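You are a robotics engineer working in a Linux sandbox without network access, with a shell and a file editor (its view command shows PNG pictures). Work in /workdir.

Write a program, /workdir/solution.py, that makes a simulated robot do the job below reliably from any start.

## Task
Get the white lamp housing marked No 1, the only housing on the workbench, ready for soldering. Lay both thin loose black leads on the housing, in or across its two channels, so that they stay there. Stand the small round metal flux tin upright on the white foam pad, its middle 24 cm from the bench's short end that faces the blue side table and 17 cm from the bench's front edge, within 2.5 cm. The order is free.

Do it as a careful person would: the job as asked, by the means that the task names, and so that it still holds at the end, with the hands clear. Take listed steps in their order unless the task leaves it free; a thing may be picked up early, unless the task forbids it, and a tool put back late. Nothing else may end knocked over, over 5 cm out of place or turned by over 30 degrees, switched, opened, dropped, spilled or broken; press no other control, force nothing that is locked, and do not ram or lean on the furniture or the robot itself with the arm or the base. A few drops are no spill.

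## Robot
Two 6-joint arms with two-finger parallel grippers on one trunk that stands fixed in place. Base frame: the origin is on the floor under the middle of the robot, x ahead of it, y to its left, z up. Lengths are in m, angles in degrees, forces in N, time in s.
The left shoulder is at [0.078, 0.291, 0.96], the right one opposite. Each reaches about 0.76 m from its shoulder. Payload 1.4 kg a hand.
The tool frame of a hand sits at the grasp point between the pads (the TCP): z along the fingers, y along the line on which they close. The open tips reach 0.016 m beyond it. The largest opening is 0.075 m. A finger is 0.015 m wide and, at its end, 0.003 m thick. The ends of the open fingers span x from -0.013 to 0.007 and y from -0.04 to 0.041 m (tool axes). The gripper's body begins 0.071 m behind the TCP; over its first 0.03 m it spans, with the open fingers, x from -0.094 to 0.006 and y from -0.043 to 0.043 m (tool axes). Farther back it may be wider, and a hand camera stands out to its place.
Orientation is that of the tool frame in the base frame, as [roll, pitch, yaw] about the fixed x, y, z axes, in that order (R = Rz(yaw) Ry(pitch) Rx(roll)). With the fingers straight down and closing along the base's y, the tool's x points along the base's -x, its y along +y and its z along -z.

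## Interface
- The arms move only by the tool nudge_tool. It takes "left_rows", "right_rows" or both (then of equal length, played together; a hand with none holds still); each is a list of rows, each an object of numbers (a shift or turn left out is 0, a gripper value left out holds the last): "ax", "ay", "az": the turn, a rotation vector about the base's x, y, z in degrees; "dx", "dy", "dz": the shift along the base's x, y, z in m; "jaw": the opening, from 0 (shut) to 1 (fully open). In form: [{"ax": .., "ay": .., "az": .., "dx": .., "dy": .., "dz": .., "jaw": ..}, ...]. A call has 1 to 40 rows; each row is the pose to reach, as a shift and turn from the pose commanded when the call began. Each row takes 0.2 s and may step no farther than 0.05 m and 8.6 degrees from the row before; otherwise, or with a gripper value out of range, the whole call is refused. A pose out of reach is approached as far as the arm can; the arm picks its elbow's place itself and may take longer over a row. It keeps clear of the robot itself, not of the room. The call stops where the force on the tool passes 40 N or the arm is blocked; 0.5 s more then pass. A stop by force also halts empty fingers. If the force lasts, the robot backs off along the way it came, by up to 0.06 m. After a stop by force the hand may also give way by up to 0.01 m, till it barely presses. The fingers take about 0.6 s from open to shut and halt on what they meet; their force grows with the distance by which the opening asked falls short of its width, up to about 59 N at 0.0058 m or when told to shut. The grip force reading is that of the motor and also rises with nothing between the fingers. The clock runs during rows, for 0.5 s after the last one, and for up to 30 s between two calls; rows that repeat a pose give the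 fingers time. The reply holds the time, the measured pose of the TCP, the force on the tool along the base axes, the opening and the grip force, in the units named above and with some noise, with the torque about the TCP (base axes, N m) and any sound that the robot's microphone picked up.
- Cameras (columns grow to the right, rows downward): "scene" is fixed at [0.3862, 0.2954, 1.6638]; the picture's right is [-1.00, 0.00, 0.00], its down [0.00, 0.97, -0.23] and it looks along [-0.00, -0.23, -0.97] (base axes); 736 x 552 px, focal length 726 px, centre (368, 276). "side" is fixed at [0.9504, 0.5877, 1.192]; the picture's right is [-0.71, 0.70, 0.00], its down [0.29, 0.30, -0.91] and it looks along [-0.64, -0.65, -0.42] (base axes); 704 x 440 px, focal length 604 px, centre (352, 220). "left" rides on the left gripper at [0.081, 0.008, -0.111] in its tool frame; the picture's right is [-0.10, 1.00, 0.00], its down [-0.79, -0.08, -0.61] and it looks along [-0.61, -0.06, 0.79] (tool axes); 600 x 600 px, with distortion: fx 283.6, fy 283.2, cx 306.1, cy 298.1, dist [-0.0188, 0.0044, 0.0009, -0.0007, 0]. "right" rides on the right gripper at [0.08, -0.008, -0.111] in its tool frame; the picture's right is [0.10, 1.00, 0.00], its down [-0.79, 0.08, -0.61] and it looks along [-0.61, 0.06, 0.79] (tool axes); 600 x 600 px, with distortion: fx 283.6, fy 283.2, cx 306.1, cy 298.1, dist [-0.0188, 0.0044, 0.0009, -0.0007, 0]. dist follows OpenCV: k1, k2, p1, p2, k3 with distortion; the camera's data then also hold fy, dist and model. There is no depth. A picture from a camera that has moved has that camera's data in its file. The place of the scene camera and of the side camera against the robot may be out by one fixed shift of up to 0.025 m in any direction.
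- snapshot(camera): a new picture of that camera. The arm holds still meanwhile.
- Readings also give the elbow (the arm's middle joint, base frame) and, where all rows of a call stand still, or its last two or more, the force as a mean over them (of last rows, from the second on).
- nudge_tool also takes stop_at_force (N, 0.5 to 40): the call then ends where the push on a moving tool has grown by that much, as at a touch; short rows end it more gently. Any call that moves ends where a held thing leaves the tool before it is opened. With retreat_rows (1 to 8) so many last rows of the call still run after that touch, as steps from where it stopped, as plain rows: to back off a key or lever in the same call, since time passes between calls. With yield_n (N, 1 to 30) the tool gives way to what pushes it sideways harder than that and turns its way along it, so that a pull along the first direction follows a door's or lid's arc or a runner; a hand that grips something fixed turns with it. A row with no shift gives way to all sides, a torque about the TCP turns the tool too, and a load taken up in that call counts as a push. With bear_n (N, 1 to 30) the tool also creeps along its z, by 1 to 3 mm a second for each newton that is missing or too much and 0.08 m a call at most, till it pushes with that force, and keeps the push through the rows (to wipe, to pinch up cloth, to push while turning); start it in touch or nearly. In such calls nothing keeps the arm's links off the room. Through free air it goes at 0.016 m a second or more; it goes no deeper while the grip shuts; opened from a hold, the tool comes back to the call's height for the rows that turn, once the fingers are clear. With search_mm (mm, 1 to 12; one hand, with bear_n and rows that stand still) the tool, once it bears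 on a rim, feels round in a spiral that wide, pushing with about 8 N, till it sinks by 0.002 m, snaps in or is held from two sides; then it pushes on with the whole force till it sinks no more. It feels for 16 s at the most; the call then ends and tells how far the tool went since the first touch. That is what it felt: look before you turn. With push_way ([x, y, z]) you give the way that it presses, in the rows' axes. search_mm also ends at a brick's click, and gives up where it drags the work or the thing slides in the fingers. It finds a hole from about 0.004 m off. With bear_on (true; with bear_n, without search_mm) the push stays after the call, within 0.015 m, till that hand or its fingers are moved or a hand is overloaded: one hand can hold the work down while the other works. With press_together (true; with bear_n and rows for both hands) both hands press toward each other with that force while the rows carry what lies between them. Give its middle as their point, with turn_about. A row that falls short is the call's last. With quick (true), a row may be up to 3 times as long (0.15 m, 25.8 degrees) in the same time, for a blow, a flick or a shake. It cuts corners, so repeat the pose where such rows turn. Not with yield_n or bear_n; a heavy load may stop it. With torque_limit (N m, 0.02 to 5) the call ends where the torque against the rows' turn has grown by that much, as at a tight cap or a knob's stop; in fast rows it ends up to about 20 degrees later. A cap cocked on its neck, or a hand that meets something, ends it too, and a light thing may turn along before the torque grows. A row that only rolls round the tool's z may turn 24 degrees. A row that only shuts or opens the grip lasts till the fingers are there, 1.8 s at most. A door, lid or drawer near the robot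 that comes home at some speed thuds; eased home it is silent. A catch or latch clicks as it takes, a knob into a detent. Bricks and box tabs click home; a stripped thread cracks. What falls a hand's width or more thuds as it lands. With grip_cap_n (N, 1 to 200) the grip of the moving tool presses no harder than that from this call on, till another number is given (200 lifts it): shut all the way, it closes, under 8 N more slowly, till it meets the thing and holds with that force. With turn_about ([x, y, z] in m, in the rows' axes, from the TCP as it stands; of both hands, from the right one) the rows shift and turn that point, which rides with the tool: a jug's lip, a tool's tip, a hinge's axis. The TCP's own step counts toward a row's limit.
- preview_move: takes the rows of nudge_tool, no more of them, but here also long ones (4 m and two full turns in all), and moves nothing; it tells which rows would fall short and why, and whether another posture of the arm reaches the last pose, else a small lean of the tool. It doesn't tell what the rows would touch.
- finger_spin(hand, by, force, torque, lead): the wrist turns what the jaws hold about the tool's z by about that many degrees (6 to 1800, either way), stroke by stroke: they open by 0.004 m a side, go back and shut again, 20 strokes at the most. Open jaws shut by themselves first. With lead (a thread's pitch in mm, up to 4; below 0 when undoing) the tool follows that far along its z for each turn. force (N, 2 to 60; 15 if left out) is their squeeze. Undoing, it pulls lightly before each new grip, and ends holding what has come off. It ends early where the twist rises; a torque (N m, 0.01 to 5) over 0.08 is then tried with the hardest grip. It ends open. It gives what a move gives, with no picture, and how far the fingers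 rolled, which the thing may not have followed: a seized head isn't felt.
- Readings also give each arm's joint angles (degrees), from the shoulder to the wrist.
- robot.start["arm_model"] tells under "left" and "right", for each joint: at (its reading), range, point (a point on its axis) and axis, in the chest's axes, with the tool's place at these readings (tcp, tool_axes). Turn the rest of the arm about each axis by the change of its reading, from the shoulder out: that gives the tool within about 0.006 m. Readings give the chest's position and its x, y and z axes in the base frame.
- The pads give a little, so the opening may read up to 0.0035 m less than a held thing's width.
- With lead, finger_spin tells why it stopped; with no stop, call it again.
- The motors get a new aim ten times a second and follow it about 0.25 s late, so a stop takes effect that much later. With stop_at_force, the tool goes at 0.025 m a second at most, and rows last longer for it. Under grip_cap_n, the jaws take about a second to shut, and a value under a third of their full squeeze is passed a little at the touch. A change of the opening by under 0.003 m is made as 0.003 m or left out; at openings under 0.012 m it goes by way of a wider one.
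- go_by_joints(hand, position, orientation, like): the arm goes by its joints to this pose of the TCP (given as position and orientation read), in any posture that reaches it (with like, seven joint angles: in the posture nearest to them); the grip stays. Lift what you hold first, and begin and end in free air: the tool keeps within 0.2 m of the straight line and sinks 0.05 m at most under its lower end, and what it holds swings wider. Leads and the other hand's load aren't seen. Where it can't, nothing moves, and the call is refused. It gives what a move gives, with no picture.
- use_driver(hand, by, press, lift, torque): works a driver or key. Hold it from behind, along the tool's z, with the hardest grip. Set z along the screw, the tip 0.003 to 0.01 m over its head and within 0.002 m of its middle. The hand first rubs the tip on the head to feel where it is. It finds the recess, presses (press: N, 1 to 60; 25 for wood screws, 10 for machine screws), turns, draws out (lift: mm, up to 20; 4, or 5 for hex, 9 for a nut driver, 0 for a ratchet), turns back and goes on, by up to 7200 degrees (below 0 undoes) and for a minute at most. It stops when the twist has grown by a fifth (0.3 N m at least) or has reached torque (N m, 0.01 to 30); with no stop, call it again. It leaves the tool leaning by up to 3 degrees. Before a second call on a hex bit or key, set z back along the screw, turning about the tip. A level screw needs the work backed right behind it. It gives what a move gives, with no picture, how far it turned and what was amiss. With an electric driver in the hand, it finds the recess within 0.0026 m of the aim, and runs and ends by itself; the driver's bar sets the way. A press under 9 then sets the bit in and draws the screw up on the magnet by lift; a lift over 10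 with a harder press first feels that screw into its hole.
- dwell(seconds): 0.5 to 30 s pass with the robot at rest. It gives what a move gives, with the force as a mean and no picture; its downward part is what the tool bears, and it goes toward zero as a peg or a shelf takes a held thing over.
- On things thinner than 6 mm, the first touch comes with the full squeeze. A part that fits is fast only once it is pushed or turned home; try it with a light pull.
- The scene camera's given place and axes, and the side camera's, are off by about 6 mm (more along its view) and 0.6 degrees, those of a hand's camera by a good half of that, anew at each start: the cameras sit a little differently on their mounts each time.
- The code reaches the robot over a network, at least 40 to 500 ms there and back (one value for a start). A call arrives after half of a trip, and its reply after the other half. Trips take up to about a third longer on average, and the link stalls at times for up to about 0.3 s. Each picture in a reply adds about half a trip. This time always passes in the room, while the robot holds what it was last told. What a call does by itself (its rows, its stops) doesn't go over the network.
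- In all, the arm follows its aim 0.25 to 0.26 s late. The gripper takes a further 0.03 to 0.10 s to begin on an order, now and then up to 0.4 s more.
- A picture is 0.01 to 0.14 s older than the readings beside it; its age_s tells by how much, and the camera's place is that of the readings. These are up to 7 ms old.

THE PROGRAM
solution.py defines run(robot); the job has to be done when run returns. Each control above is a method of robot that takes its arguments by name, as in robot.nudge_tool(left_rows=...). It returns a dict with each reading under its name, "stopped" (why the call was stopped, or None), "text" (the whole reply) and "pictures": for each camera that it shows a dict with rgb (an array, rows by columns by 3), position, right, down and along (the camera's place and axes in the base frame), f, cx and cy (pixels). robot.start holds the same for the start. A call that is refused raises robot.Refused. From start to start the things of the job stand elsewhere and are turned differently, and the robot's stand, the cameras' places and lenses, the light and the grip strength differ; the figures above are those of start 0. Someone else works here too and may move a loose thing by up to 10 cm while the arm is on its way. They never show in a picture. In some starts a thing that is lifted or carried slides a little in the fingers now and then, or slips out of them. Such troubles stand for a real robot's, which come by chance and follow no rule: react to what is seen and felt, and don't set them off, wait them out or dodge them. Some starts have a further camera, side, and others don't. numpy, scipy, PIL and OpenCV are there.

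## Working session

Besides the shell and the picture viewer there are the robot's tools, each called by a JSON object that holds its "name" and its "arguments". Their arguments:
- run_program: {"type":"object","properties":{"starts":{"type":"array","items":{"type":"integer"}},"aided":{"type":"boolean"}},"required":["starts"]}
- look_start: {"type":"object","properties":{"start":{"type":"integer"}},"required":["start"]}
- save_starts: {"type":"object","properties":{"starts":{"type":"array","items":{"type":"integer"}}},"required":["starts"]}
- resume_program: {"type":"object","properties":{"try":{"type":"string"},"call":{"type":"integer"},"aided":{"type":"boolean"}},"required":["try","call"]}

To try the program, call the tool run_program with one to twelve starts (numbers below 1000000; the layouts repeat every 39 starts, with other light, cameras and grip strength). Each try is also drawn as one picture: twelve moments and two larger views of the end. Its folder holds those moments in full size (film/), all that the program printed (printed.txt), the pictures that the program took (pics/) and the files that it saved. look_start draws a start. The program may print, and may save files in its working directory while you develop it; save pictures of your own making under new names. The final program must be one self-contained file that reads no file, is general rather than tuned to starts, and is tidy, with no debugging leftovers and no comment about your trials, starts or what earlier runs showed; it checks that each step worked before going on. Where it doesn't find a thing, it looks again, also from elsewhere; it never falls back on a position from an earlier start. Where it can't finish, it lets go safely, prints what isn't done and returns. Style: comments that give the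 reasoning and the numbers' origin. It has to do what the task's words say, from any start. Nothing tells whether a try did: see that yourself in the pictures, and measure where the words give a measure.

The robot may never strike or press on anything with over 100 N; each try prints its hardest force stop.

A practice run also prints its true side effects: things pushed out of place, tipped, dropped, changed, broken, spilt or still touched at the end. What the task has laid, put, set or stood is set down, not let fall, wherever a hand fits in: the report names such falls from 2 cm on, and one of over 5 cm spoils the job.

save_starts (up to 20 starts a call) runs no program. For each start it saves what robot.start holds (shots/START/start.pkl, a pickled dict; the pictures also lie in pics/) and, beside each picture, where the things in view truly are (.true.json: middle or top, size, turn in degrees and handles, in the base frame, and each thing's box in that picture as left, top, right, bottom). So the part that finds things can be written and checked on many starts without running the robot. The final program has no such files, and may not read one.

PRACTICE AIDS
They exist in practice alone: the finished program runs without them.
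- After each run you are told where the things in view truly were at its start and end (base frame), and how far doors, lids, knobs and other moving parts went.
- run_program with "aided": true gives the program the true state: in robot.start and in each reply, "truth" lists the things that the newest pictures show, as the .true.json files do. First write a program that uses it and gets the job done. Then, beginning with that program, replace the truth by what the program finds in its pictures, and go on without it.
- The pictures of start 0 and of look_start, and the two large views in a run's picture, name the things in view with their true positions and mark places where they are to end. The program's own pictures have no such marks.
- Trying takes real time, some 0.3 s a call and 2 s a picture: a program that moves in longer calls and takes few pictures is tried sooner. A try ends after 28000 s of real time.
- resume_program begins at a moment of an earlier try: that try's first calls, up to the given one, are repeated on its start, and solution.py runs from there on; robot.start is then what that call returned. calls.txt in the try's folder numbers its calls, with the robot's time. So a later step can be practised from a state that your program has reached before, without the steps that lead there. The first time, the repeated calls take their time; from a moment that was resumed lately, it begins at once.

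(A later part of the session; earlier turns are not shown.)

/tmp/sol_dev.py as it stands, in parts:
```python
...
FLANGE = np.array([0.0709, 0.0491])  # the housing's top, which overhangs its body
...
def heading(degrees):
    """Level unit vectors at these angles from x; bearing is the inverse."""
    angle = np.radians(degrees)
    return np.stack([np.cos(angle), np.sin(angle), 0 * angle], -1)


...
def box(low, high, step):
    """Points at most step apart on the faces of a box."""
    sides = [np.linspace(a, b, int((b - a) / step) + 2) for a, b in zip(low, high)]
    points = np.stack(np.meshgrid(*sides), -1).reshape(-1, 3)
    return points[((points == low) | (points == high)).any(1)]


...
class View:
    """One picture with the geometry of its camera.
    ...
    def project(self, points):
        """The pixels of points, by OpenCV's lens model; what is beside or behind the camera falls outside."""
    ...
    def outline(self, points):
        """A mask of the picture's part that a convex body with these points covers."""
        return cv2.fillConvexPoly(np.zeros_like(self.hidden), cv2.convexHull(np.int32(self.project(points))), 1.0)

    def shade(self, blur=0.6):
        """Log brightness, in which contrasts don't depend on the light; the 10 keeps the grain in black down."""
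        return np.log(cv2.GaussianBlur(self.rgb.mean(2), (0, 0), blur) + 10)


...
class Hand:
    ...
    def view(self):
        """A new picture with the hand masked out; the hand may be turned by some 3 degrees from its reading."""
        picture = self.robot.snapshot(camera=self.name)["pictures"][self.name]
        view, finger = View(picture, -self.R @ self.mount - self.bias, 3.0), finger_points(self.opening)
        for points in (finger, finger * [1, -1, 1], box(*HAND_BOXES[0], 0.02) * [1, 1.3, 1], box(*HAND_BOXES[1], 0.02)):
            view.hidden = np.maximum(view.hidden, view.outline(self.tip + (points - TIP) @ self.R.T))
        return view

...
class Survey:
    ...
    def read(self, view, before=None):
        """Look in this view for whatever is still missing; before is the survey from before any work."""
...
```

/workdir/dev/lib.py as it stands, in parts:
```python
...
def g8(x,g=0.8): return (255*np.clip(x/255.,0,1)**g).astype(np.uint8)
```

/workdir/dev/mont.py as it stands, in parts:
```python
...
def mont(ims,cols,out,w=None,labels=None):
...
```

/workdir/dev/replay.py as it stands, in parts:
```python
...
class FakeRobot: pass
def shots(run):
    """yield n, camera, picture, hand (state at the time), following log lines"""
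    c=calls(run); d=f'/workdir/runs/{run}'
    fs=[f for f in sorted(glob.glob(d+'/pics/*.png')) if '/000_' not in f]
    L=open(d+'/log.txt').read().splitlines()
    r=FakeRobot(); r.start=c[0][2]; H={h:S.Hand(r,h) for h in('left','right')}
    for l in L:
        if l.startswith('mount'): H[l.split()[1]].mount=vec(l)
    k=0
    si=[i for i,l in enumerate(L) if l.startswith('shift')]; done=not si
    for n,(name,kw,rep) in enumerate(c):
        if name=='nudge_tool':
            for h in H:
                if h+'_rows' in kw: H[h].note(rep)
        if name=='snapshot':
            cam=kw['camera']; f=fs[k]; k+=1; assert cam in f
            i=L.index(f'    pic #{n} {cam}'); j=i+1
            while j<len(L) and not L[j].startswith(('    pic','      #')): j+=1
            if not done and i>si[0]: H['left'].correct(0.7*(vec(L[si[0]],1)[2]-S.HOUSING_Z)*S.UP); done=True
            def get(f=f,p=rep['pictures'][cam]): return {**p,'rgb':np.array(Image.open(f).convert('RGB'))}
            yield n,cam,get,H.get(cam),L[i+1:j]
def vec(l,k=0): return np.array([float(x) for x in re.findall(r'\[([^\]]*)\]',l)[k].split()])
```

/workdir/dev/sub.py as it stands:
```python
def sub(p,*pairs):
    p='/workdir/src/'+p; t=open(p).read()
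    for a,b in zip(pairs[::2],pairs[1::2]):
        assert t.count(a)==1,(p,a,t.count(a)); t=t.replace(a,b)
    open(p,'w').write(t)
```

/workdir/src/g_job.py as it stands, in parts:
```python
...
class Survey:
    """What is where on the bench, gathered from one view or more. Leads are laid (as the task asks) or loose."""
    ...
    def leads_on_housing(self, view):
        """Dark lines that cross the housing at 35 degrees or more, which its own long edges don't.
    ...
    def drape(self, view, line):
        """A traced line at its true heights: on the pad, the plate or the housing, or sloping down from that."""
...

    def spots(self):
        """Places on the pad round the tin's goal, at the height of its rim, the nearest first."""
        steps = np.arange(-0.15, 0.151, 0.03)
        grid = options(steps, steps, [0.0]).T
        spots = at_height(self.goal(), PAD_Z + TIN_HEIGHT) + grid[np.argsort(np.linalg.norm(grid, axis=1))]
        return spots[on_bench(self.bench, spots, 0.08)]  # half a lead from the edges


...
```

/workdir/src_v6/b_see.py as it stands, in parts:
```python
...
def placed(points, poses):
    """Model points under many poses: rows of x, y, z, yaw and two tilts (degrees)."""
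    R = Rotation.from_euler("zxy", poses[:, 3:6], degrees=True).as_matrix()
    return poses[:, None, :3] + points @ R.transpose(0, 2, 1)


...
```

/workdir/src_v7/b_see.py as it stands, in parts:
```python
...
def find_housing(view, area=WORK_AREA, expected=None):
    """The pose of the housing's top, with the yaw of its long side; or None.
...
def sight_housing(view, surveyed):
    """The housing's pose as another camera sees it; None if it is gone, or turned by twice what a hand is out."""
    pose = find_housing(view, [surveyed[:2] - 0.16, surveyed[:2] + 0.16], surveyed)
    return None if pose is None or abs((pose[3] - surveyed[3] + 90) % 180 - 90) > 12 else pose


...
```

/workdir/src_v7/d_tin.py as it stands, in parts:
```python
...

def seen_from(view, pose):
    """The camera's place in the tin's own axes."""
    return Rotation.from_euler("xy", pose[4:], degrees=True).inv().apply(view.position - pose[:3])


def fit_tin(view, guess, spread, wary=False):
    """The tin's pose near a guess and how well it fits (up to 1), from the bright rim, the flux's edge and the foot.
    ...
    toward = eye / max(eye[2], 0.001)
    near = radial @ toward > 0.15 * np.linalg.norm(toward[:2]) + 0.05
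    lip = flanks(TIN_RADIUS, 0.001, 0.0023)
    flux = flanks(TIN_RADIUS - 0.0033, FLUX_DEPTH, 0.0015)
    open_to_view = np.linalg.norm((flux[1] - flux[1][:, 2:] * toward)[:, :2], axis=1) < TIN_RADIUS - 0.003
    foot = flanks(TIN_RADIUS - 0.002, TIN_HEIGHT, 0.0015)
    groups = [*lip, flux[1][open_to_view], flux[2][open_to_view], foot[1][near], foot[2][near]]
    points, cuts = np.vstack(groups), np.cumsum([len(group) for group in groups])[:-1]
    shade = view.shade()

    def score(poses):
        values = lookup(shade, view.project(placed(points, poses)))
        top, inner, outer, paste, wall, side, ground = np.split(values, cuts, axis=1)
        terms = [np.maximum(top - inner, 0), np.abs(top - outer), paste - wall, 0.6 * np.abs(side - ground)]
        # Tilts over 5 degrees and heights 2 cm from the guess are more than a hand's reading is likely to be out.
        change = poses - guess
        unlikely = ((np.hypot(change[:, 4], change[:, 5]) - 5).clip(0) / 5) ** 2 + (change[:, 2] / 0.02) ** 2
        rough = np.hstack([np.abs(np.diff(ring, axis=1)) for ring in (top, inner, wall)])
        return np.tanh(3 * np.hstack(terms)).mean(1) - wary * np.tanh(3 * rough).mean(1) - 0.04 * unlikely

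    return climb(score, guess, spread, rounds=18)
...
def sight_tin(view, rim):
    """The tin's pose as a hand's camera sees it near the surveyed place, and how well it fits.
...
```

```bash
cd /workdir/runs/033_start354; grep -v "miss\|^      #\|pic #" log.txt | cut -c1-220; ls pics | grep png | tr '\n' ' '
```

```text
resumed with (stopped, text, time_s, left_position, left_orientation, left_force, left_wrist_torque, left_opening, left_grasp_force, left_joint angles, left_elbow, right_position, right_orientation, right_force, right_wr
mount left [0.003 0.0006 -0.0007]
mount right [-0.0025 -0.0003 0.0046]
  housing [0.4516 -0.0458 0.8214 92.046 0. 0.] 0.1703 0.6188
 travel left to [0.4516 -0.0458 0.901] heights [1. 0.99 0.98 0.97 0.95 0.94 0.92 0.91]
  housing [0.4412 -0.0451 0.8091 90.3389 1.4614 -1.8993] 0.1957 0.6443
 travel left to [0.2198 0.5399 0.999] heights [0.9 0.91 0.93 0.94 0.96 0.97 0.98 1.]
  housing [0.4516 -0.0458 0.8109 92.0547 0. 0.] 0.166 0.6188
shift [-0.0133 -0.0015 -0.0104] seen [0.4383 -0.0473 0.8094]
  bench [0.6424 0.9644 1.] 0.4058 0.5 0.5216
  housing [0.4383 -0.047 0.8115 91.9724 0. 0.] 0.1653 0.6189
  stand [0.592 -0.0633 35.9014] 1.244
  tin candidate [0.512 -0.0434] 0.427 0.8216
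  lead candidate 1 [0.4483 -0.0233]
    strength length 0.1301
  lead candidate 0.9867 [0.4383 -0.0693]
    strength length 0.1384
  lead candidate 0.5991 [0.4763 -0.0533]
  lead candidate 0.66 [0.758 0.034]
survey housing [0.4383 -0.0473 0.811 91.9724 0. 0.] tin [0.512 -0.0434 0.785] goal [0.556 0.1668] loose () laid ([0.4355 -0.0267 0.8136], [0.4442 -0.0616 0.8137])
tin plan 9.755 left -1 (-24, 28) [0.556 0.1668 0.785] (-24, 28)
 travel left to [0.4819 -0.0618 0.89] heights [1. 0.99 0.98 0.96 0.95 0.93 0.92 0.9]
  tin candidate [0.5265 -0.0425] 0.5419 0.7308
  tin fit [0.5512 -0.0492 0.7676 0. 2.4882 12.4355] 0.6448
  tin fit [0.5485 -0.0475 0.7807 0. -0.0274 13.264] 0.6096
  tin fit [0.5539 -0.0488 0.7815 0. 1.9795 16.6626] 0.5798
  at depth [0.0038 -0.0015 0.005]
  gripped 0
SETBACK the fingers didn't close on the tin's wall
 travel left to [0.2198 0.5399 1.0001] heights [0.87 0.88 0.87 0.9 0.92 0.94 0.96 0.98 1.]
  housing [0.4383 -0.0474 0.8108 91.9945 0. 0.] 0.1652 0.6195
  stand [0.5931 -0.061 32.5577] 1.265
  tin candidate [0.5096 -0.0371] 0.4472 0.8558
  lead candidate 1 [0.4483 -0.0233]
    strength length 0.134
  lead candidate 0.9818 [0.4483 -0.0633]
    strength length 0.14
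  lead candidate 0.6273 [0.4763 -0.0513]
    strength length 0.148
  lead candidate 0.5005 [0.4763 -0.0313]
  moved 20
  lead candidate 0.5871 [0.54 -0.054]
  lead candidate 0.6606 [0.758 0.034]
survey housing [0.4383 -0.0473 0.811 91.9945 0. 0.] tin [0.5096 -0.0371 0.785] goal [0.556 0.1668] loose () laid ([0.4375 -0.0265 0.8134], [0.4443 -0.0614 0.8136])
tin plan 9.71 left 1 (-60, 34) [0.556 0.1668 0.785] (-60, 34)
 travel left to [0.5247 -0.0053 0.89] heights [1. 0.99 0.97 0.96 0.94 0.93 0.91 0.9]
  tin candidate [0.5169 -0.048] 0.4885 0.7787
  tin fit [0.5278 -0.0673 0.7727 0. 13.1192 8.952] 0.5653
  tin fit [0.5275 -0.0745 0.7794 0. 14.3061 9.3209] 0.5225
SETBACK the tin isn't where it was
 travel left to [0.2198 0.5399 1.0001] heights [0.87 0.89 0.91 0.92 0.94 0.96 0.98 0.99]
  housing [0.4382 -0.0472 0.8111 91.9566 0. 0.] 0.1651 0.6188
  stand [0.5931 -0.0613 32.4517] 1.262
  tin candidate [0.5096 -0.037] 0.4445 0.8518
  lead candidate 1 [0.4482 -0.0233]
    strength length 0.134
  lead candidate 0.9929 [0.4442 -0.0653]
    strength length 0.138
  lead candidate 0.6289 [0.4762 -0.0513]
    strength length 0.148
  lead candidate 0.4917 [0.4762 -0.0313]
  moved 25
  lead candidate 0.5854 [0.54 -0.054]
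  lead candidate 0.6591 [0.754 0.034]
survey housing [0.4382 -0.0473 0.811 91.9566 0. 0.] tin [0.5096 -0.037 0.785] goal [0.556 0.1668] loose () laid ([0.4374 -0.0265 0.8134], [0.4446 -0.0608 0.8137])
tin plan 11.5 left 1 (-60, 46) [0.556 0.1668 0.785] (-60, 46)
 travel left to [0.5247 -0.0052 0.89] heights [1. 0.99 0.98 0.96 0.94 0.93 0.91 0.9]
  tin candidate [0.5139 -0.0325] 0.4298 0.8715
  tin fit [0.5129 -0.0306 0.7933 0. -12.1725 -3.1865] 0.5869
  tin fit [0.5136 -0.0269 0.795 0. -9.8106 -2.3776] 0.5693
  tin fit [0.507 -0.0195 0.7986 0. -6.6738 -4.04] 0.5099
SETBACK the tin isn't where it was
 travel left to [0.2198 0.5399 1.0001] heights [0.86 0.88 0.9 0.92 0.94 0.96 0.98 1.]
  housing [0.4383 -0.0473 0.811 91.9902 0. 0.] 0.1655 0.6201
  stand [0.593 -0.0611 32.515] 1.267
  tin candidate [0.5096 -0.0371] 0.4468 0.8528
  lead candidate 1 [0.4483 -0.0233]
    strength length 0.134
  lead candidate 0.9866 [0.4443 -0.0653]
    strength length 0.138
  lead candidate 0.6297 [0.4763 -0.0513]
    strength length 0.148
  lead candidate 0.4787 [0.4763 -0.0313]
  moved 27
  lead candidate 0.5913 [0.54 -0.054]
  lead candidate 0.6559 [0.754 0.034]
survey housing [0.4383 -0.0473 0.811 91.9902 0. 0.] tin [0.5096 -0.0371 0.785] goal [0.556 0.1668] loose () laid ([0.4375 -0.0265 0.8134], [0.4446 -0.0609 0.8137])
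tin plan 13.12 left 1 (-60, 34) [0.556 0.1668 0.785] (-60, 34)
 travel left to [0.5247 -0.0053 0.89] heights [1. 0.99 0.98 0.96 0.94 0.93 0.91 0.9]
  tin candidate [0.5116 -0.0319] 0.3795 0.8033
  tin fit [0.5107 -0.0287 0.7949 0. -11.6794 -4.8732] 0.6062
  tin fit [0.5103 -0.0246 0.7969 0. -8.2715 -5.787] 0.5663
  tin fit [0.5085 -0.024 0.7983 0. -8.9467 -4.9381] 0.5588
  at depth [-0.0002 -0.0003 -0.0004]
  gripped 0
SETBACK the fingers didn't close on the tin's wall
 travel left to [0.2198 0.5399 1.0001] heights [0.84 0.87 0.89 0.91 0.93 0.96 0.98 1.]
  housing [0.426 -0.047 0.8106 97.4534 0. 0.] 0.1658 0.6254
  stand [0.5907 -0.0643 36.2431] 1.232
  tin candidate [0.5044 -0.0476] 0.5047 0.9937
  lead candidate 1 [0.446 -0.0567]
    strength length 0.1401
  lead candidate 1 [0.414 -0.0287]
    strength length 0.1321
  lead candidate 0.6229 [0.454 -0.0247]
    strength length 0.1431
  lead candidate 0.4618 [0.466 -0.0487]
  moved 4539
  lead candidate 0.5192 [0.538 -0.036]
  lead candidate 0.6538 [0.754 0.034]
survey housing [0.426 -0.0467 0.811 97.4534 0. 0.] tin [0.5044 -0.0476 0.785] goal [0.556 0.1668] loose () laid ([0.4352 -0.0599 0.8134], [0.4215 -0.0266 0.8133])
tin plan 2.546 left 1 (-24, 25) [0.556 0.1668 0.785] (-24, 25)
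 travel left to [0.4979 -0.013 0.89] heights [1. 0.99 0.98 0.96 0.94 0.93 0.91 0.9]
  tin candidate [0.513 -0.0491] 0.5498 0.846
  tin fit [0.5168 -0.0447 0.7858 0. -8.4095 10.631] 0.6361
  tin fit [0.5223 -0.0466 0.7854 0. -8.2761 14.2876] 0.6408
  tin fit [0.521 -0.0456 0.792 0. -4.1538 14.97] 0.5211
SETBACK the tin isn't where it was
 travel left to [0.2198 0.5399 1.0001] heights [0.84 0.86 0.88 0.91 0.93 0.95 0.97 0.99]
  housing [0.426 -0.047 0.8105 97.4877 0. 0.] 0.1659 0.6252
  stand [0.5907 -0.0646 36.2222] 1.232
  tin candidate [0.5043 -0.0476] 0.505 0.9965
  lead candidate 1 [0.446 -0.0568]
    strength length 0.1401
  lead candidate 1 [0.414 -0.0288]
    strength length 0.1161
  lead candidate 0.6258 [0.456 -0.0248]
    strength length 0.1431
  lead candidate 0.4548 [0.466 -0.0488]
  moved 4540
  lead candidate 0.521 [0.538 -0.036]
  lead candidate 0.6551 [0.758 0.034]
survey housing [0.426 -0.0468 0.811 97.4877 0. 0.] tin [0.5043 -0.0476 0.785] goal [0.556 0.1668] loose () laid ([0.4352 -0.06 0.8134], [0.4137 -0.0282 0.8139])
tin plan 4.551 left 1 (-18, 22) [0.556 0.1668 0.785] (-18, 22)
 travel left to [0.4943 -0.0139 0.89] heights [1. 0.99 0.98 0.96 0.94 0.93 0.91 0.9]
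  tin candidate [0.5116 -0.0479] 0.5919 0.8816
  tin fit [0.5159 -0.0457 0.7863 0. -3.5887 12.8394] 0.6463
  tin fit [0.5203 -0.0438 0.7855 0. -9.6726 13.8664] 0.6565
  tin fit [0.5157 -0.0398 0.7966 0. -4.146 14.4601] 0.5488
SETBACK the tin isn't where it was
 travel left to [0.2198 0.5399 1.0001] heights [0.84 0.87 0.89 0.91 0.93 0.96 0.98 1.]
  housing [0.426 -0.0471 0.8103 97.4812 0. 0.] 0.1656 0.6256
  stand [0.5908 -0.0646 36.2982] 1.232
  tin candidate [0.5044 -0.0476] 0.5066 0.9892
  lead candidate 1 [0.44 -0.0607]
    strength length 0.14
  lead candidate 1 [0.414 -0.0287]
    strength length 0.1321
  lead candidate 0.6392 [0.454 -0.0247]
    strength length 0.1413
  lead candidate 0.4521 [0.466 -0.0487]
  moved 4550
  lead candidate 0.5234 [0.538 -0.036]
  lead candidate 0.6571 [0.758 0.034]
survey housing [0.426 -0.0467 0.811 97.4812 0. 0.] tin [0.5044 -0.0476 0.785] goal [0.556 0.1668] loose () laid ([0.4358 -0.0594 0.8133], [0.4215 -0.0266 0.8133])
tin plan 5.585 left 1 (-12, 22) [0.556 0.1668 0.785] (-12, 22)
 travel left to [0.4908 -0.015 0.89] heights [1. 0.99 0.97 0.96 0.94 0.93 0.91 0.9]
  tin candidate [0.5124 -0.0466] 0.5978 0.9429
  tin fit [0.516 -0.0455 0.7848 0. -4.2934 9.5935] 0.6553
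  tin fit [0.5267 -0.0494 0.7809 0. -3.2225 12.5497] 0.6668
  tin fit [0.5233 -0.0482 0.7901 0. 0.9631 13.9238] 0.5246
SETBACK the tin isn't where it was
 travel left to [0.2198 0.5399 1.0001] heights [0.84 0.86 0.89 0.91 0.93 0.95 0.98 1.]
  housing [0.4261 -0.0468 0.811 97.5338 0. 0.] 0.1657 0.6257
  stand [0.5908 -0.0647 36.2539] 1.231
  tin candidate [0.5045 -0.0475] 0.5024 0.9825
  lead candidate 1 [0.4141 -0.0288]
    strength length 0.1161
  lead candidate 1 [0.4301 -0.0688]
    strength length 0.1381
  lead candidate 0.6191 [0.4541 -0.0248]
    strength length 0.1413
  lead candidate 0.4673 [0.4661 -0.0488]
  moved 4523
  lead candidate 0.5207 [0.538 -0.036]
  lead candidate 0.6586 [0.758 0.034]
survey housing [0.4261 -0.0468 0.811 97.5338 0. 0.] tin [0.5045 -0.0475 0.785] goal [0.556 0.1668] loose () laid ([0.4137 -0.0283 0.8139], [0.435 -0.0605 0.8135])
093_left.png 094_right.png 095_left.png 096_right.png 097_scene.png 099_left.png 102_scene.png 103_scene.png 106_left.png 108_left.png 111_left.png 119_scene.png 122_left.png 124_left.png 130_scene.png 132_left.png 135_left.png 137_left.png 142_scene.png 145_left.png 147_left.png 149_left.png 157_scene.png 159_left.png 162_left.png 164_left.png 169_scene.png 171_left.png 174_left.png 176_left.png 181_scene.png 183_left.png 186_left.png 188_left.png 193_scene.png 
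```

```bash
cd /workdir/runs; for d in 027_*; do grep -A400 "tin plan" $d/log.txt | grep -A30 "gripped" | grep -m1 "travel" | cut -c1-170; done
```

```text
 travel right to [0.5325 0.1853 0.7947] heights [0.87 0.87 0.87 0.85 0.83 0.82]
 travel right to [0.5359 0.1826 0.7988] heights [0.87 0.87 0.87 0.86 0.84 0.83]
 travel right to [0.5969 0.1146 0.7946] heights [0.87 0.87 0.87 0.85 0.83 0.83]
 travel right to [0.5416 0.1875 0.7965] heights [0.87 0.87 0.87 0.85 0.84 0.83]
 travel right to [0.5382 0.1867 0.8067] heights [0.88 0.88 0.88 0.85 0.85 0.84]
 travel left to [0.4883 0.1999 0.7985] heights [0.87 0.87 0.86 0.82 0.8 0.8]
 travel right to [0.5365 0.1928 0.8143] heights [0.88 0.89 0.89 0.87 0.85 0.85]
 travel right to [0.4992 0.2403 0.7969] heights [0.87 0.87 0.87 0.84 0.84 0.84]
 travel right to [0.5627 0.1613 0.8023] heights [0.87 0.87 0.87 0.84 0.84 0.82]
 travel right to [0.5349 0.1856 0.8109] heights [0.88 0.88 0.88 0.86 0.85]
 travel right to [0.5908 0.1342 0.7973] heights [0.87 0.87 0.87 0.85 0.84 0.83]
 travel right to [0.5382 0.1843 0.7965] heights [0.87 0.87 0.87 0.85 0.84 0.83]
```

```bash
cd /workdir/dev; cat > tinshow.py <<'EOF'
# usage: tinshow.py RUN : draw the logged tin fits over the hand pictures
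from replay import *
run=sys.argv[1]; ims=[];lab=[]
for n,cam,g,h,l in shots(run):
    f=[x for x in l if x.startswith('  tin fit')]
    if not f: continue
    pose=vec(f[0]); v=S.View(g(),-h.R@h.mount-h.bias)
    im=cv2.resize(g8(v.rgb,0.7),None,fx=2,fy=2,interpolation=cv2.INTER_CUBIC)
    ring=S.heading(np.arange(0,360,10.0))
    for pts,c in ((S.TIN_RADIUS*ring,(0,255,0)),((S.TIN_RADIUS-.0033)*ring-S.FLUX_DEPTH*S.UP,(255,0,0))):
        for p in v.project(S.placed(pts,pose[None])[0]): cv2.circle(im,tuple(np.int32(2*p+0.5)),1,c,-1)
    c=np.int32(2*v.project(pose[:3])); im=np.pad(im,((180,180),(180,180),(0,0)))
    ims.append(Image.fromarray(im[c[1]:c[1]+360,c[0]:c[0]+360])); lab.append(f'#{n} {f[0].split()[-1]} t{pose[4]:.0f},{pose[5]:.0f} z{pose[2]:.3f}')
mont(ims,5,'/workdir/view/a.png',w=360,labels=lab)
EOF
python3 tinshow.py 033_start354; sed -n '/^def sight_housing/,/^def /p;/^def fit_housing/,/^def /p' ../src/b_see.py
```

```text
def sight_housing(view, surveyed):
    """The housing's pose as another camera sees it; None if it is gone, or turned by twice what a hand is out."""
    pose = find_housing(view, [surveyed[:2] - 0.16, surveyed[:2] + 0.16], surveyed)
    return None if pose is None or abs((pose[3] - surveyed[3] + 90) % 180 - 90) > 12 else pose


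def find_stand(view, bench):Traceback (most recent call last):
  File "/workdir/dev/tinshow.py", line 4, in <module>
    for n,cam,g,h,l in shots(run):
                       ~~~~~^^^^^
  File "/workdir/dev/replay.py", line 20, in shots
    cam=kw['camera']; f=fs[k]; k+=1; assert cam in f
                                            ^^^^^^^^
AssertionError
```

View /workdir/view/a.png

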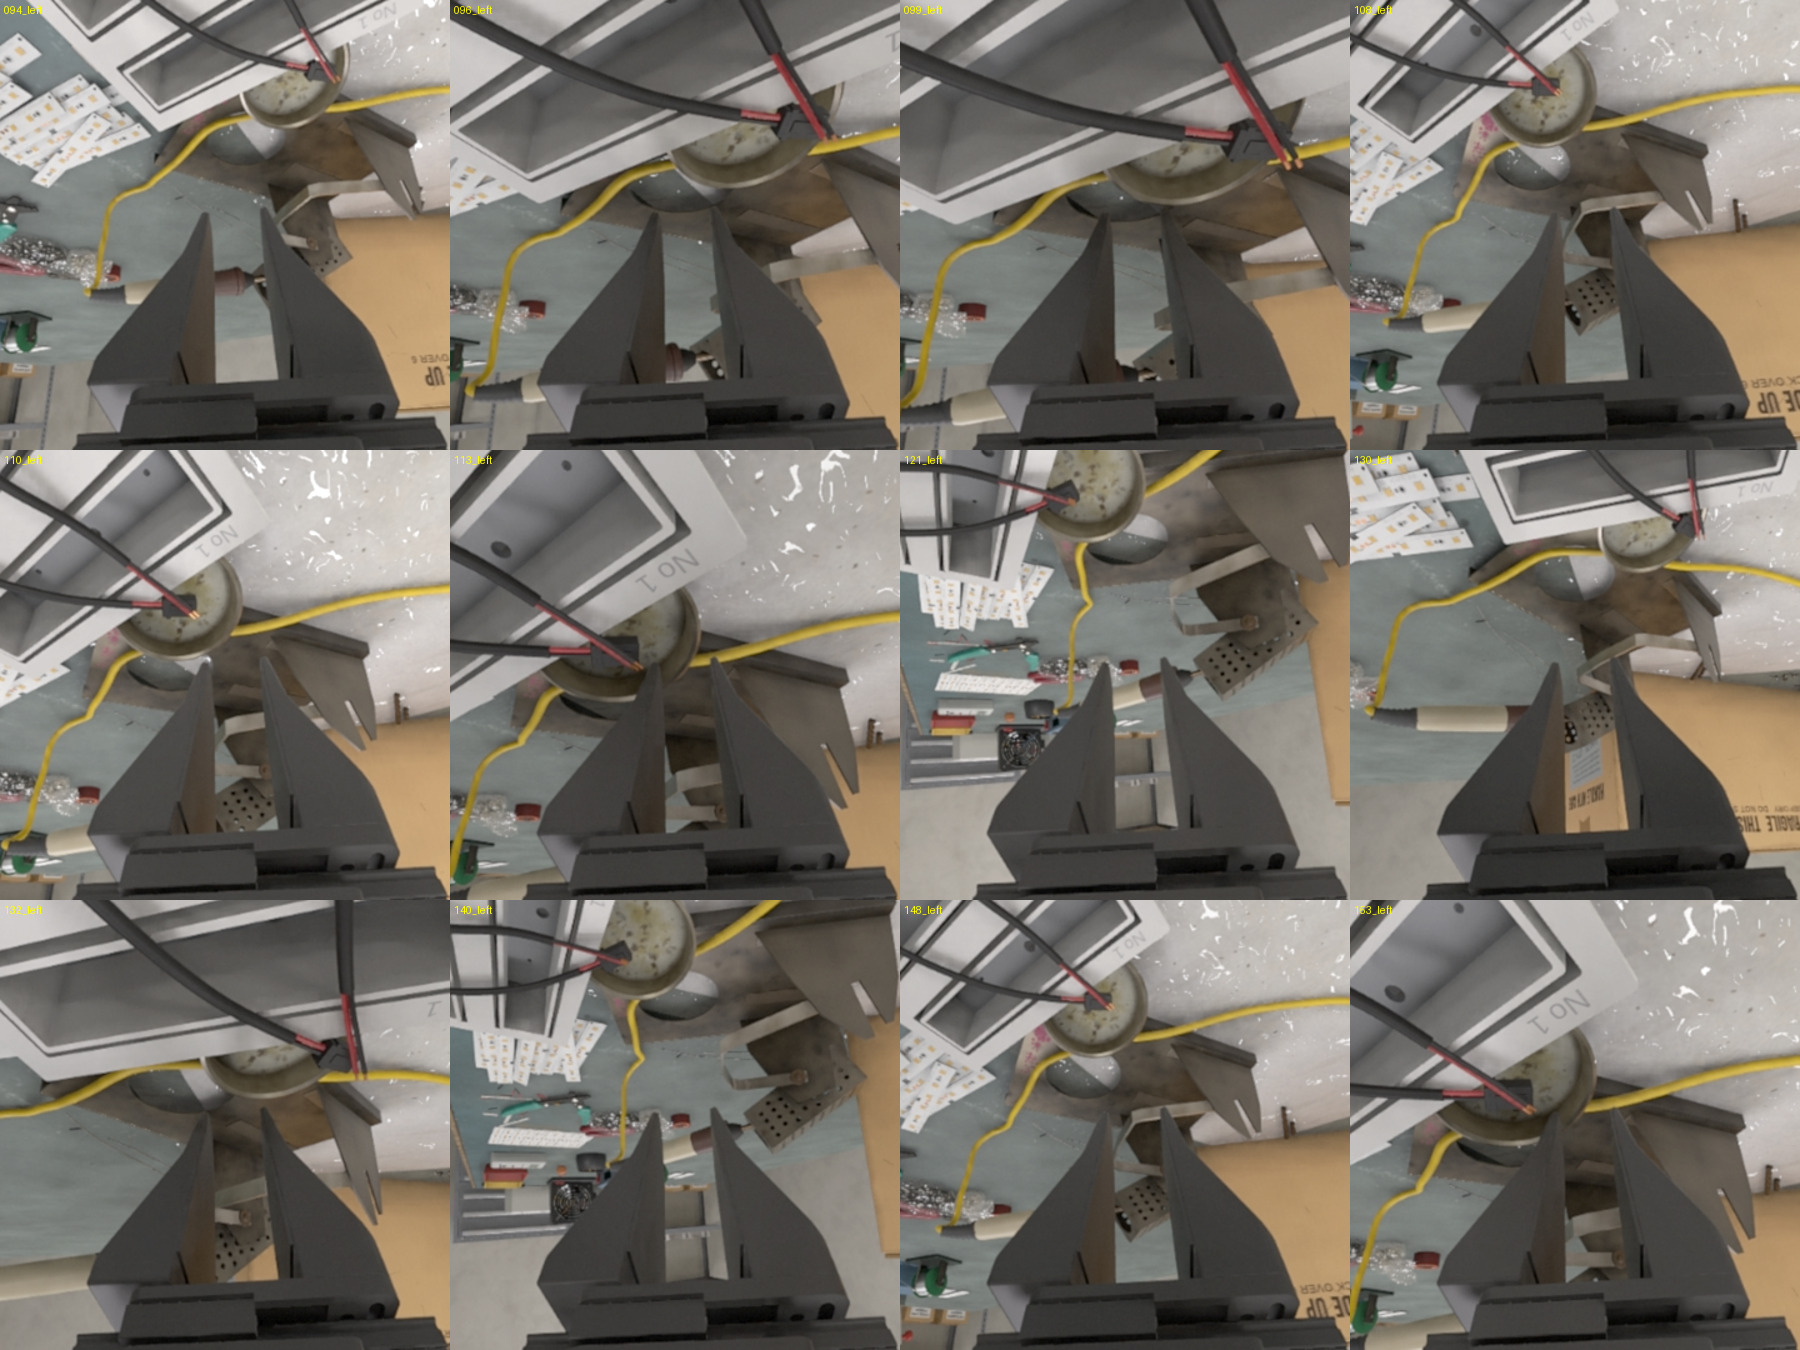

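```bash
cd /workdir/dev; python3 - <<'EOF'
t=open('replay.py').read()
t=t.replace("    r=FakeRobot(); r.start=c[0][2]; H=","    if L[0].startswith('resumed'): fs=fs[len(fs)-sum(x[0]=='snapshot' for x in c):]\n    r=FakeRobot(); r.start=c[0][2]; H=")
open('replay.py','w').write(t)
EOF
python3 tinshow.py 033_start354; sed -n '/^def find_housing/,/^def sight_housing/p' ../src/b_see.py
```

```text
def find_housing(view, area=WORK_AREA, expected=None):
    """The pose of the housing's top, with the yaw of its long side; or None.

    As its size is known, the fit gives its distance too, and in a hand's view the camera's error of tilt.
    """
    # A first guess from matching the pattern of two dark channels in a white top, at every turn.
    chart = Chart(view, HOUSING_Z, area, 0.002)
    tone = np.clip(chart.tone(chart.rgb)[..., 1], -0.8, -0.2) + 0.5
    tone = np.where(chart.seen, tone, 0).astype(np.float32)
    u, v = np.meshgrid(*[np.arange(-44, 45) * chart.pitch] * 2, indexing="ij")  # out to the top's corners
    best = (-1.0,)
    for yaw in range(0, 180, 5):
        c, s = heading(yaw)[:2]
        pattern = housing_pattern(u * c + v * s, v * c - u * s)
        kernel = np.nan_to_num(pattern - np.nanmean(pattern))
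        match = cv2.filter2D(tone, -1, kernel / np.abs(kernel).sum(), borderType=cv2.BORDER_CONSTANT)
        best = max(best, (match.max(), yaw, match.argmax()))
    guesses = [np.r_[chart.xy.reshape(-1, 2)[best[2]], HOUSING_Z, best[1], 0, 0], expected]

    def frame(half, grow, offsets=(CHANNEL_OFFSET, -CHANNEL_OFFSET)):
        """Points on the sides of rectangles grown by grow, one at each offset from the centre line."""
        t, one = np.linspace(-0.8, 0.8, 9), np.ones(9)
        side = np.vstack([np.c_[t * half[0], one * (half[1] + grow)], np.c_[one * (half[0] + grow), t * half[1]]])
        return at_height(np.vstack([sign * side + [0, offset] for offset in offsets for sign in (1, -1)]), 0.0)

    def fit(pairs, blur, start, spread):
        """The pose that puts the first points of the pairs on lighter pixels than the second."""
        light, dark = (np.vstack(points) for points in zip(*pairs))
        shade = view.shade(blur)

        def score(poses):
            a, b = (lookup(shade, view.project(placed(points, poses))) for points in (light, dark))
            return np.tanh(2 * (a - b)).mean(1)  # capped, so that a lead or finger in the way weighs little

        return climb(score, start, spread, size=200)

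    # Broad edges draw the guess in: top against channel, top against bench. The gasket then fixes it to the
    # millimetre: white outside it, a white rim 2 mm inside it, and the dark channel within that.
    broad = [(frame(GASKET, 0.004), frame(GASKET, -0.006)), (frame(FLANGE, -0.002, [0]), frame(FLANGE, 0.002, [0]))]
    fine = [(frame(GASKET, 0.003), frame(GASKET, 0)), (frame(GASKET, -0.0022), frame(GASKET, 0)),
            (frame(GASKET, -0.0022), frame(GASKET, -0.005))]
    spread = np.array([0.004, 0.004, 0.012, 2.0, view.wobble, view.wobble])
    rough = [fit(broad, 2.0, guess, spread)[0] for guess in guesses if guess is not None]
    pose, value = max((fit(broad + fine, 0.6, pose, spread * [0.4, 0.4, 0.7, 0.5, 0.5, 0.5]) for pose in rough),
                      key=lambda found: found[1])
    D('  housing', pose, best[0], value)  #D
    return pose if value > 0.3 else None  # chance gives about 0, a perfect fit 1


def sight_housing(view, surveyed):
```

View /workdir/view/a.png

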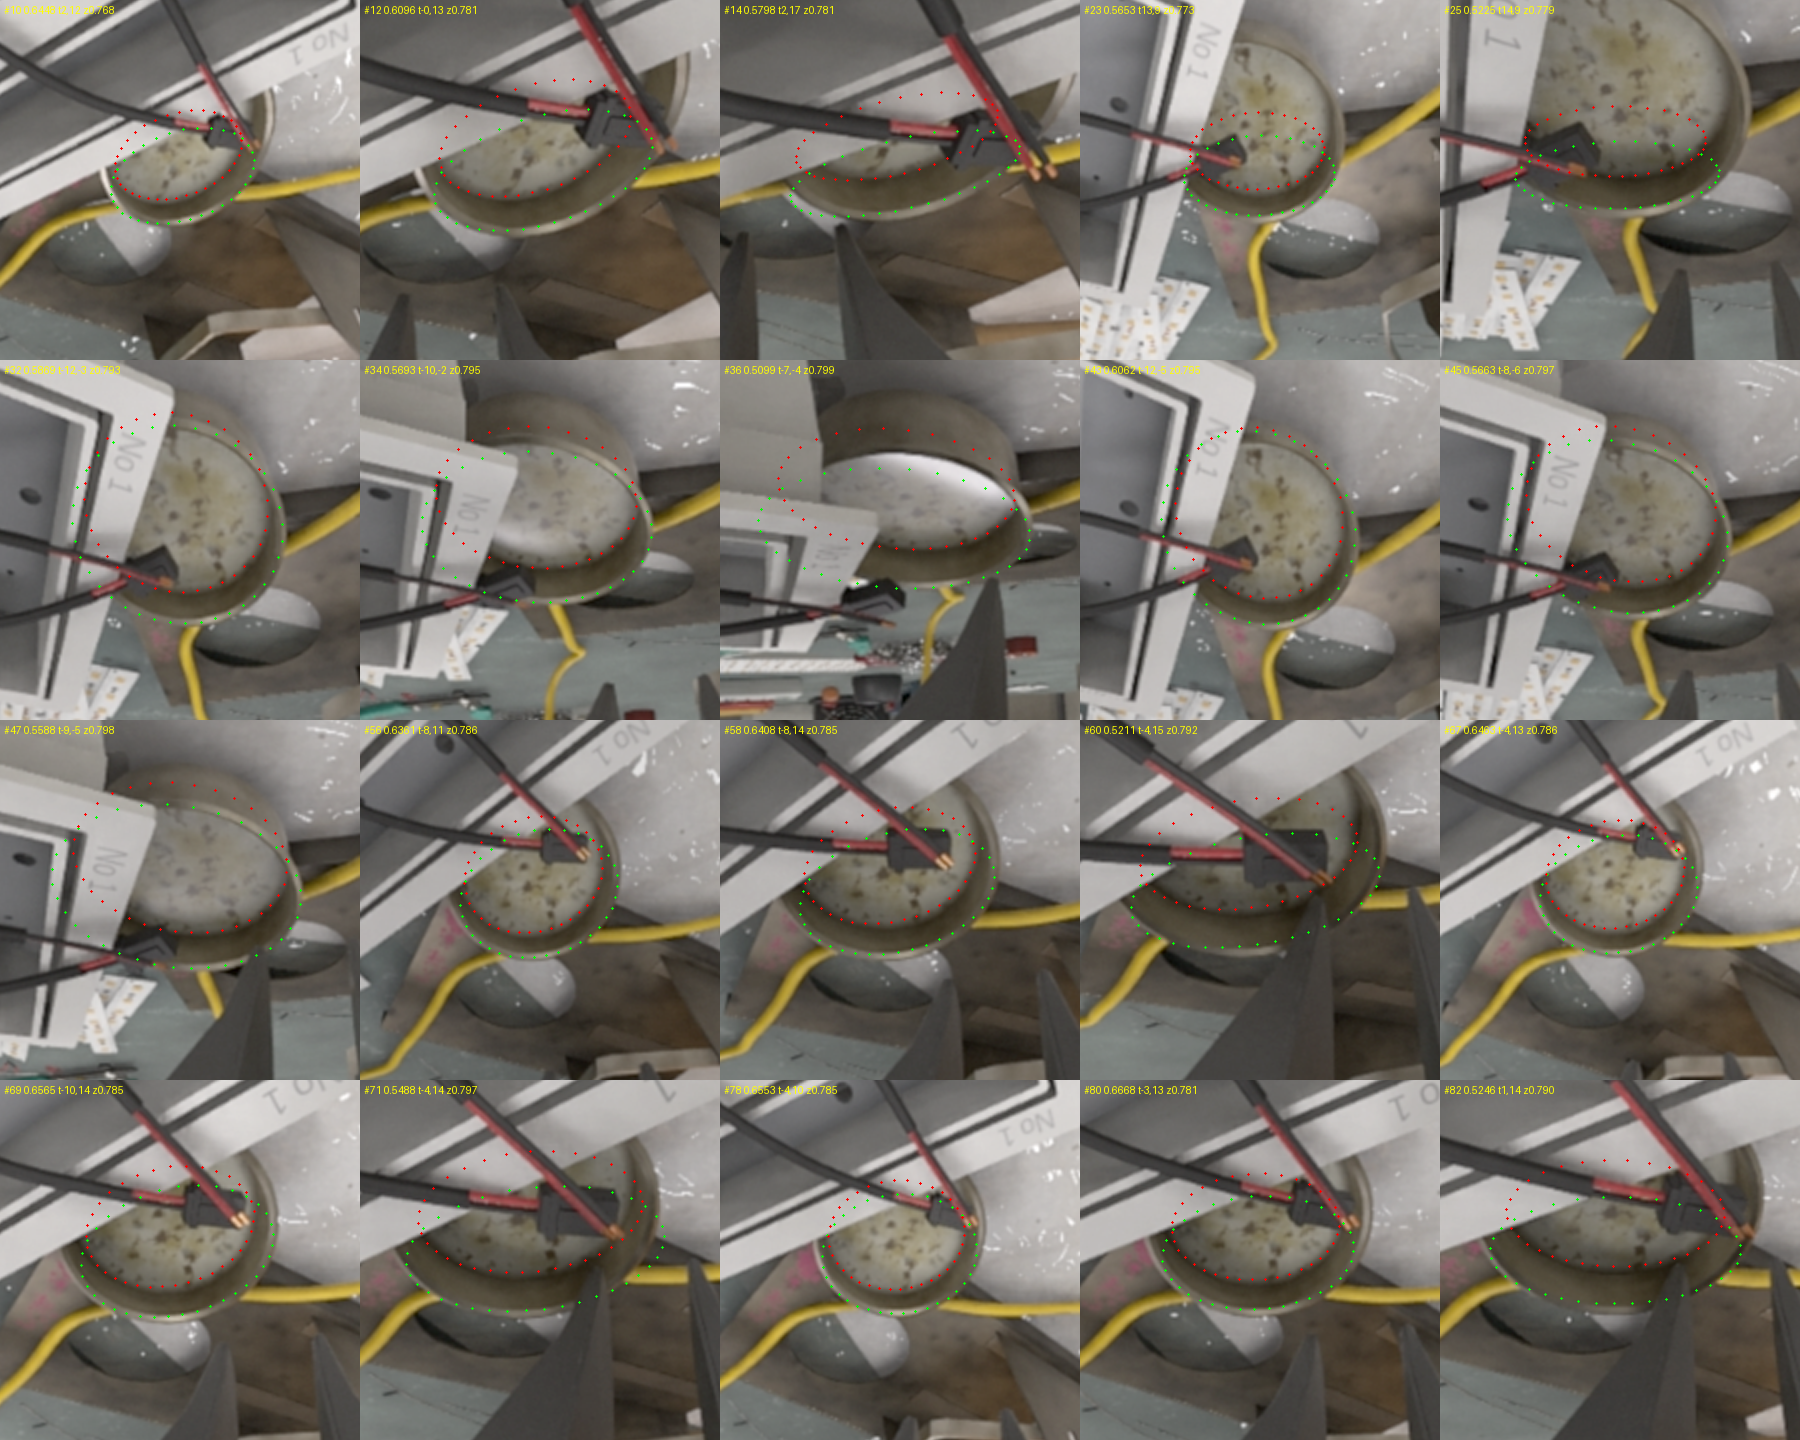

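```bash
cd /workdir; cp -r src src_v8; cd dev; cat > _f.py <<'EOF'
from sub import sub
sub('b_see.py', '''    """The housing's pose as another camera sees it; None if it is gone, or turned by twice what a hand is out."""
    pose = find_housing(view, [surveyed[:2] - 0.16, surveyed[:2] + 0.16], surveyed)
    return None if pose is None or abs((pose[3] - surveyed[3] + 90) % 180 - 90) > 12 else pose
''', '''    """The housing's pose as another camera sees it, with the yaw counted from the surveyed one.

    None if it is gone, or turned by twice what a hand is out.
    """
    pose = find_housing(view, [surveyed[:2] - 0.16, surveyed[:2] + 0.16], surveyed)
    if pose is None:
        return None
    pose[3] = (pose[3] - surveyed[3] + 90) % 180 - 90
    return pose if abs(pose[3]) < 12 else None
''')
sub('d_tin.py', '''    shade = view.shade()
''', '''    shade = np.where(view.hidden > 0, np.nan, view.shade())
''', '''        return np.tanh(3 * np.hstack(terms)).mean(1) - wary * np.tanh(3 * rough).mean(1) - 0.04 * unlikely
''', '''        # What is hidden speaks neither for a pose nor against it, so it gets middling marks.
        edges, rough = np.nan_to_num(np.tanh(3 * np.hstack(terms)), nan=HID[0]), np.nan_to_num(np.tanh(3 * rough), nan=HID[1])
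        return edges.mean(1) - wary * rough.mean(1) - 0.04 * unlikely
''', '''def seen_from(''', '''HID = [0.5, 0.15]  #D


def seen_from(''')
sub('g_job.py', '''    def spots(self):
''', '''    def roofs(self, view):
        """The housing's top and the leads on it, a little oversize, where a hand's view shows them."""
        pose = sight_housing(view, self.housing)
        top = placed(box(np.r_[-FLANGE - 0.003, -0.003], np.r_[FLANGE + 0.003, 0.0], 0.1), self.housing[None])[0]
        leads = [np.vstack([line + way for way in 0.009 * heading(np.arange(0, 360, 60))]) for line in self.laid]
        return [] if pose is None else [placed(points - self.housing[:3], pose[None])[0] for points in [top] + leads]

    def spots(self):
''')
EOF
python3 _f.py; rm _f.py; cd ..; python3 dev/build.py; cd dev; cat > tinhid.py <<'EOF'
# usage: tinhid.py RUNGLOBS [all] : refit the tin in the recorded hand pictures with the housing and the hand masked
from replay import *
if os.environ.get('HID'): S.HID[:]=map(float,os.environ['HID'].split(','))
ims=[];lab=[]
for d in sorted(sum([glob.glob('/workdir/runs/'+g) for g in sys.argv[1].split(',')],[])):
  run=d.split('/')[-1]; out=[]; t0=time.time()
  L=open(d+'/log.txt').read().splitlines(); sh=vec([l for l in L if l.startswith('shift')][0])
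  for n,cam,g,h,l in shots(run):
    for x in l:
        if x.startswith('survey housing') and 'tin [' in x: rim=vec(x,1); pose=None; k=0; sx=x; sg=g if cam=='scene' else None
    f=[x for x in l if x.startswith('  tin fit')]
    if not f: continue
    old=vec(f[0]); h.robot.snapshot=lambda camera:{'pictures':{camera:g()}}; v=h.view()
    if pose is None:
        s=S.Survey(); s.housing=vec(sx,0)
        if sg: s.laid=[s.drape(vv,q) for vv in [S.View(sg(),sh)] for s.view in [vv] for q in s.leads_on_housing(vv)]
        roofs=s.roofs(v)
    for r in roofs: v.hidden+=v.outline(r)
    if pose is not None and S.seen_from(v,pose)[2]<0.1*np.linalg.norm(S.seen_from(v,pose)): continue
    pose,val=S.sight_tin(v,rim) if pose is None else S.fit_tin(v,pose,[(0.005,0.003)[k>1]]*3+[0,3,3])
    out.append((f'| r{len(roofs)} ' if k==0 else '')+'%.0f(%.2f/%.2f t%.0f)'%(1000*np.linalg.norm(pose[:3]-old[:3]),val,float(f[0].split()[-1]),np.hypot(*pose[4:]))); k+=1
    if len(sys.argv)>2: print(n,pose.round(4),round(val,2))
    im=cv2.resize(np.uint8(g8(v.rgb,0.7)*(1-(v.hidden>0)[...,None]*np.array([0.35,0.35,0]))),None,fx=2,fy=2,interpolation=cv2.INTER_CUBIC)
    ring=S.heading(np.arange(0,360,10.0))
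    for pts,c in ((S.TIN_RADIUS*ring,(0,255,0)),((S.TIN_RADIUS-.0033)*ring-S.FLUX_DEPTH*S.UP,(255,0,0))):
        for p in v.project(S.placed(pts,pose[None])[0]): cv2.circle(im,tuple(np.int32(2*p+0.5)),1,c,-1)
    c=np.int32(2*v.project(pose[:3])); im=np.pad(im,((180,180),(180,180),(0,0)))
    if len(sys.argv)>2 or np.linalg.norm(pose[:3]-old[:3])>0.003 or val<0.58:
        ims.append(Image.fromarray(im[c[1]:c[1]+360,c[0]:c[0]+360])); lab.append(f'{run[9:]}#{n} {val:.2f} t{pose[4]:.0f},{pose[5]:.0f} z{pose[2]:.3f}')
  print(run,*out,'%.0fs'%(time.time()-t0),flush=True)
if ims: mont(ims[:20],5,'/workdir/view/a.png',w=300,labels=lab[:20])
EOF
python3 tinhid.py 033_start354 all
```

```text
1658 lines
10 [  0.53   -0.038   0.782   0.    -14.013   2.273] 0.57
12 [  0.534  -0.035   0.786   0.    -15.865   4.581] 0.61
14 [  0.541  -0.029   0.783   0.    -19.237   8.463] 0.56
23 [  0.509  -0.028   0.798   0.    -13.878  -3.878] 0.54
25 [ 0.511 -0.026  0.797  0.    -8.34  -5.824] 0.54
32 [  0.512  -0.029   0.794   0.    -13.987  -2.014] 0.54
34 [ 0.511 -0.021  0.798  0.    -8.855 -1.952] 0.54
36 [ 0.507 -0.02   0.797  0.    -4.153 -4.223] 0.57
43 [  0.509  -0.026   0.799   0.    -11.066  -3.498] 0.54
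45 [  0.512  -0.027   0.796   0.    -13.954  -0.686] 0.55
47 [  0.509  -0.026   0.797   0.    -10.849  -0.556] 0.54
56 [  0.507  -0.039   0.792   0.    -15.422   1.031] 0.62
58 [  0.504  -0.037   0.795   0.    -12.755  -3.376] 0.62
60 [  0.503  -0.035   0.798   0.    -12.577   1.04 ] 0.58
67 [  0.503  -0.039   0.794   0.    -14.704  -1.323] 0.63
69 [  0.505  -0.037   0.795   0.    -12.963   2.628] 0.63
71 [  0.505  -0.036   0.797   0.    -11.857   1.81 ] 0.58
78 [ 0.515 -0.044  0.785  0.    -7.481  7.428] 0.62
80 [  0.52   -0.042   0.785   0.    -11.294  10.855] 0.62
82 [ 0.509 -0.039  0.797  0.    -6.833  7.776] 0.53
033_start354 | r4 28(0.57/0.64 t14) 20(0.61/0.61 t17) 23(0.56/0.58 t21) | r4 51(0.54/0.57 t14) 55(0.54/0.52 t10) | r4 2(0.54/0.59 t14) 7(0.54/0.57 t9) 2(0.57/0.51 t6) | r4 6(0.54/0.61 t12) 3(0.55/0.57 t14) 2(0.54/0.56 t11) | r4 13(0.62/0.64 t15) 23(0.62/0.64 t13) 22(0.58/0.52 t13) | r4 16(0.63/0.65 t15) 19(0.63/0.66 t13) 11(0.58/0.55 t12) | r4 2(0.62/0.66 t11) 10(0.62/0.67 t16) 18(0.53/0.52 t10) 42s
```

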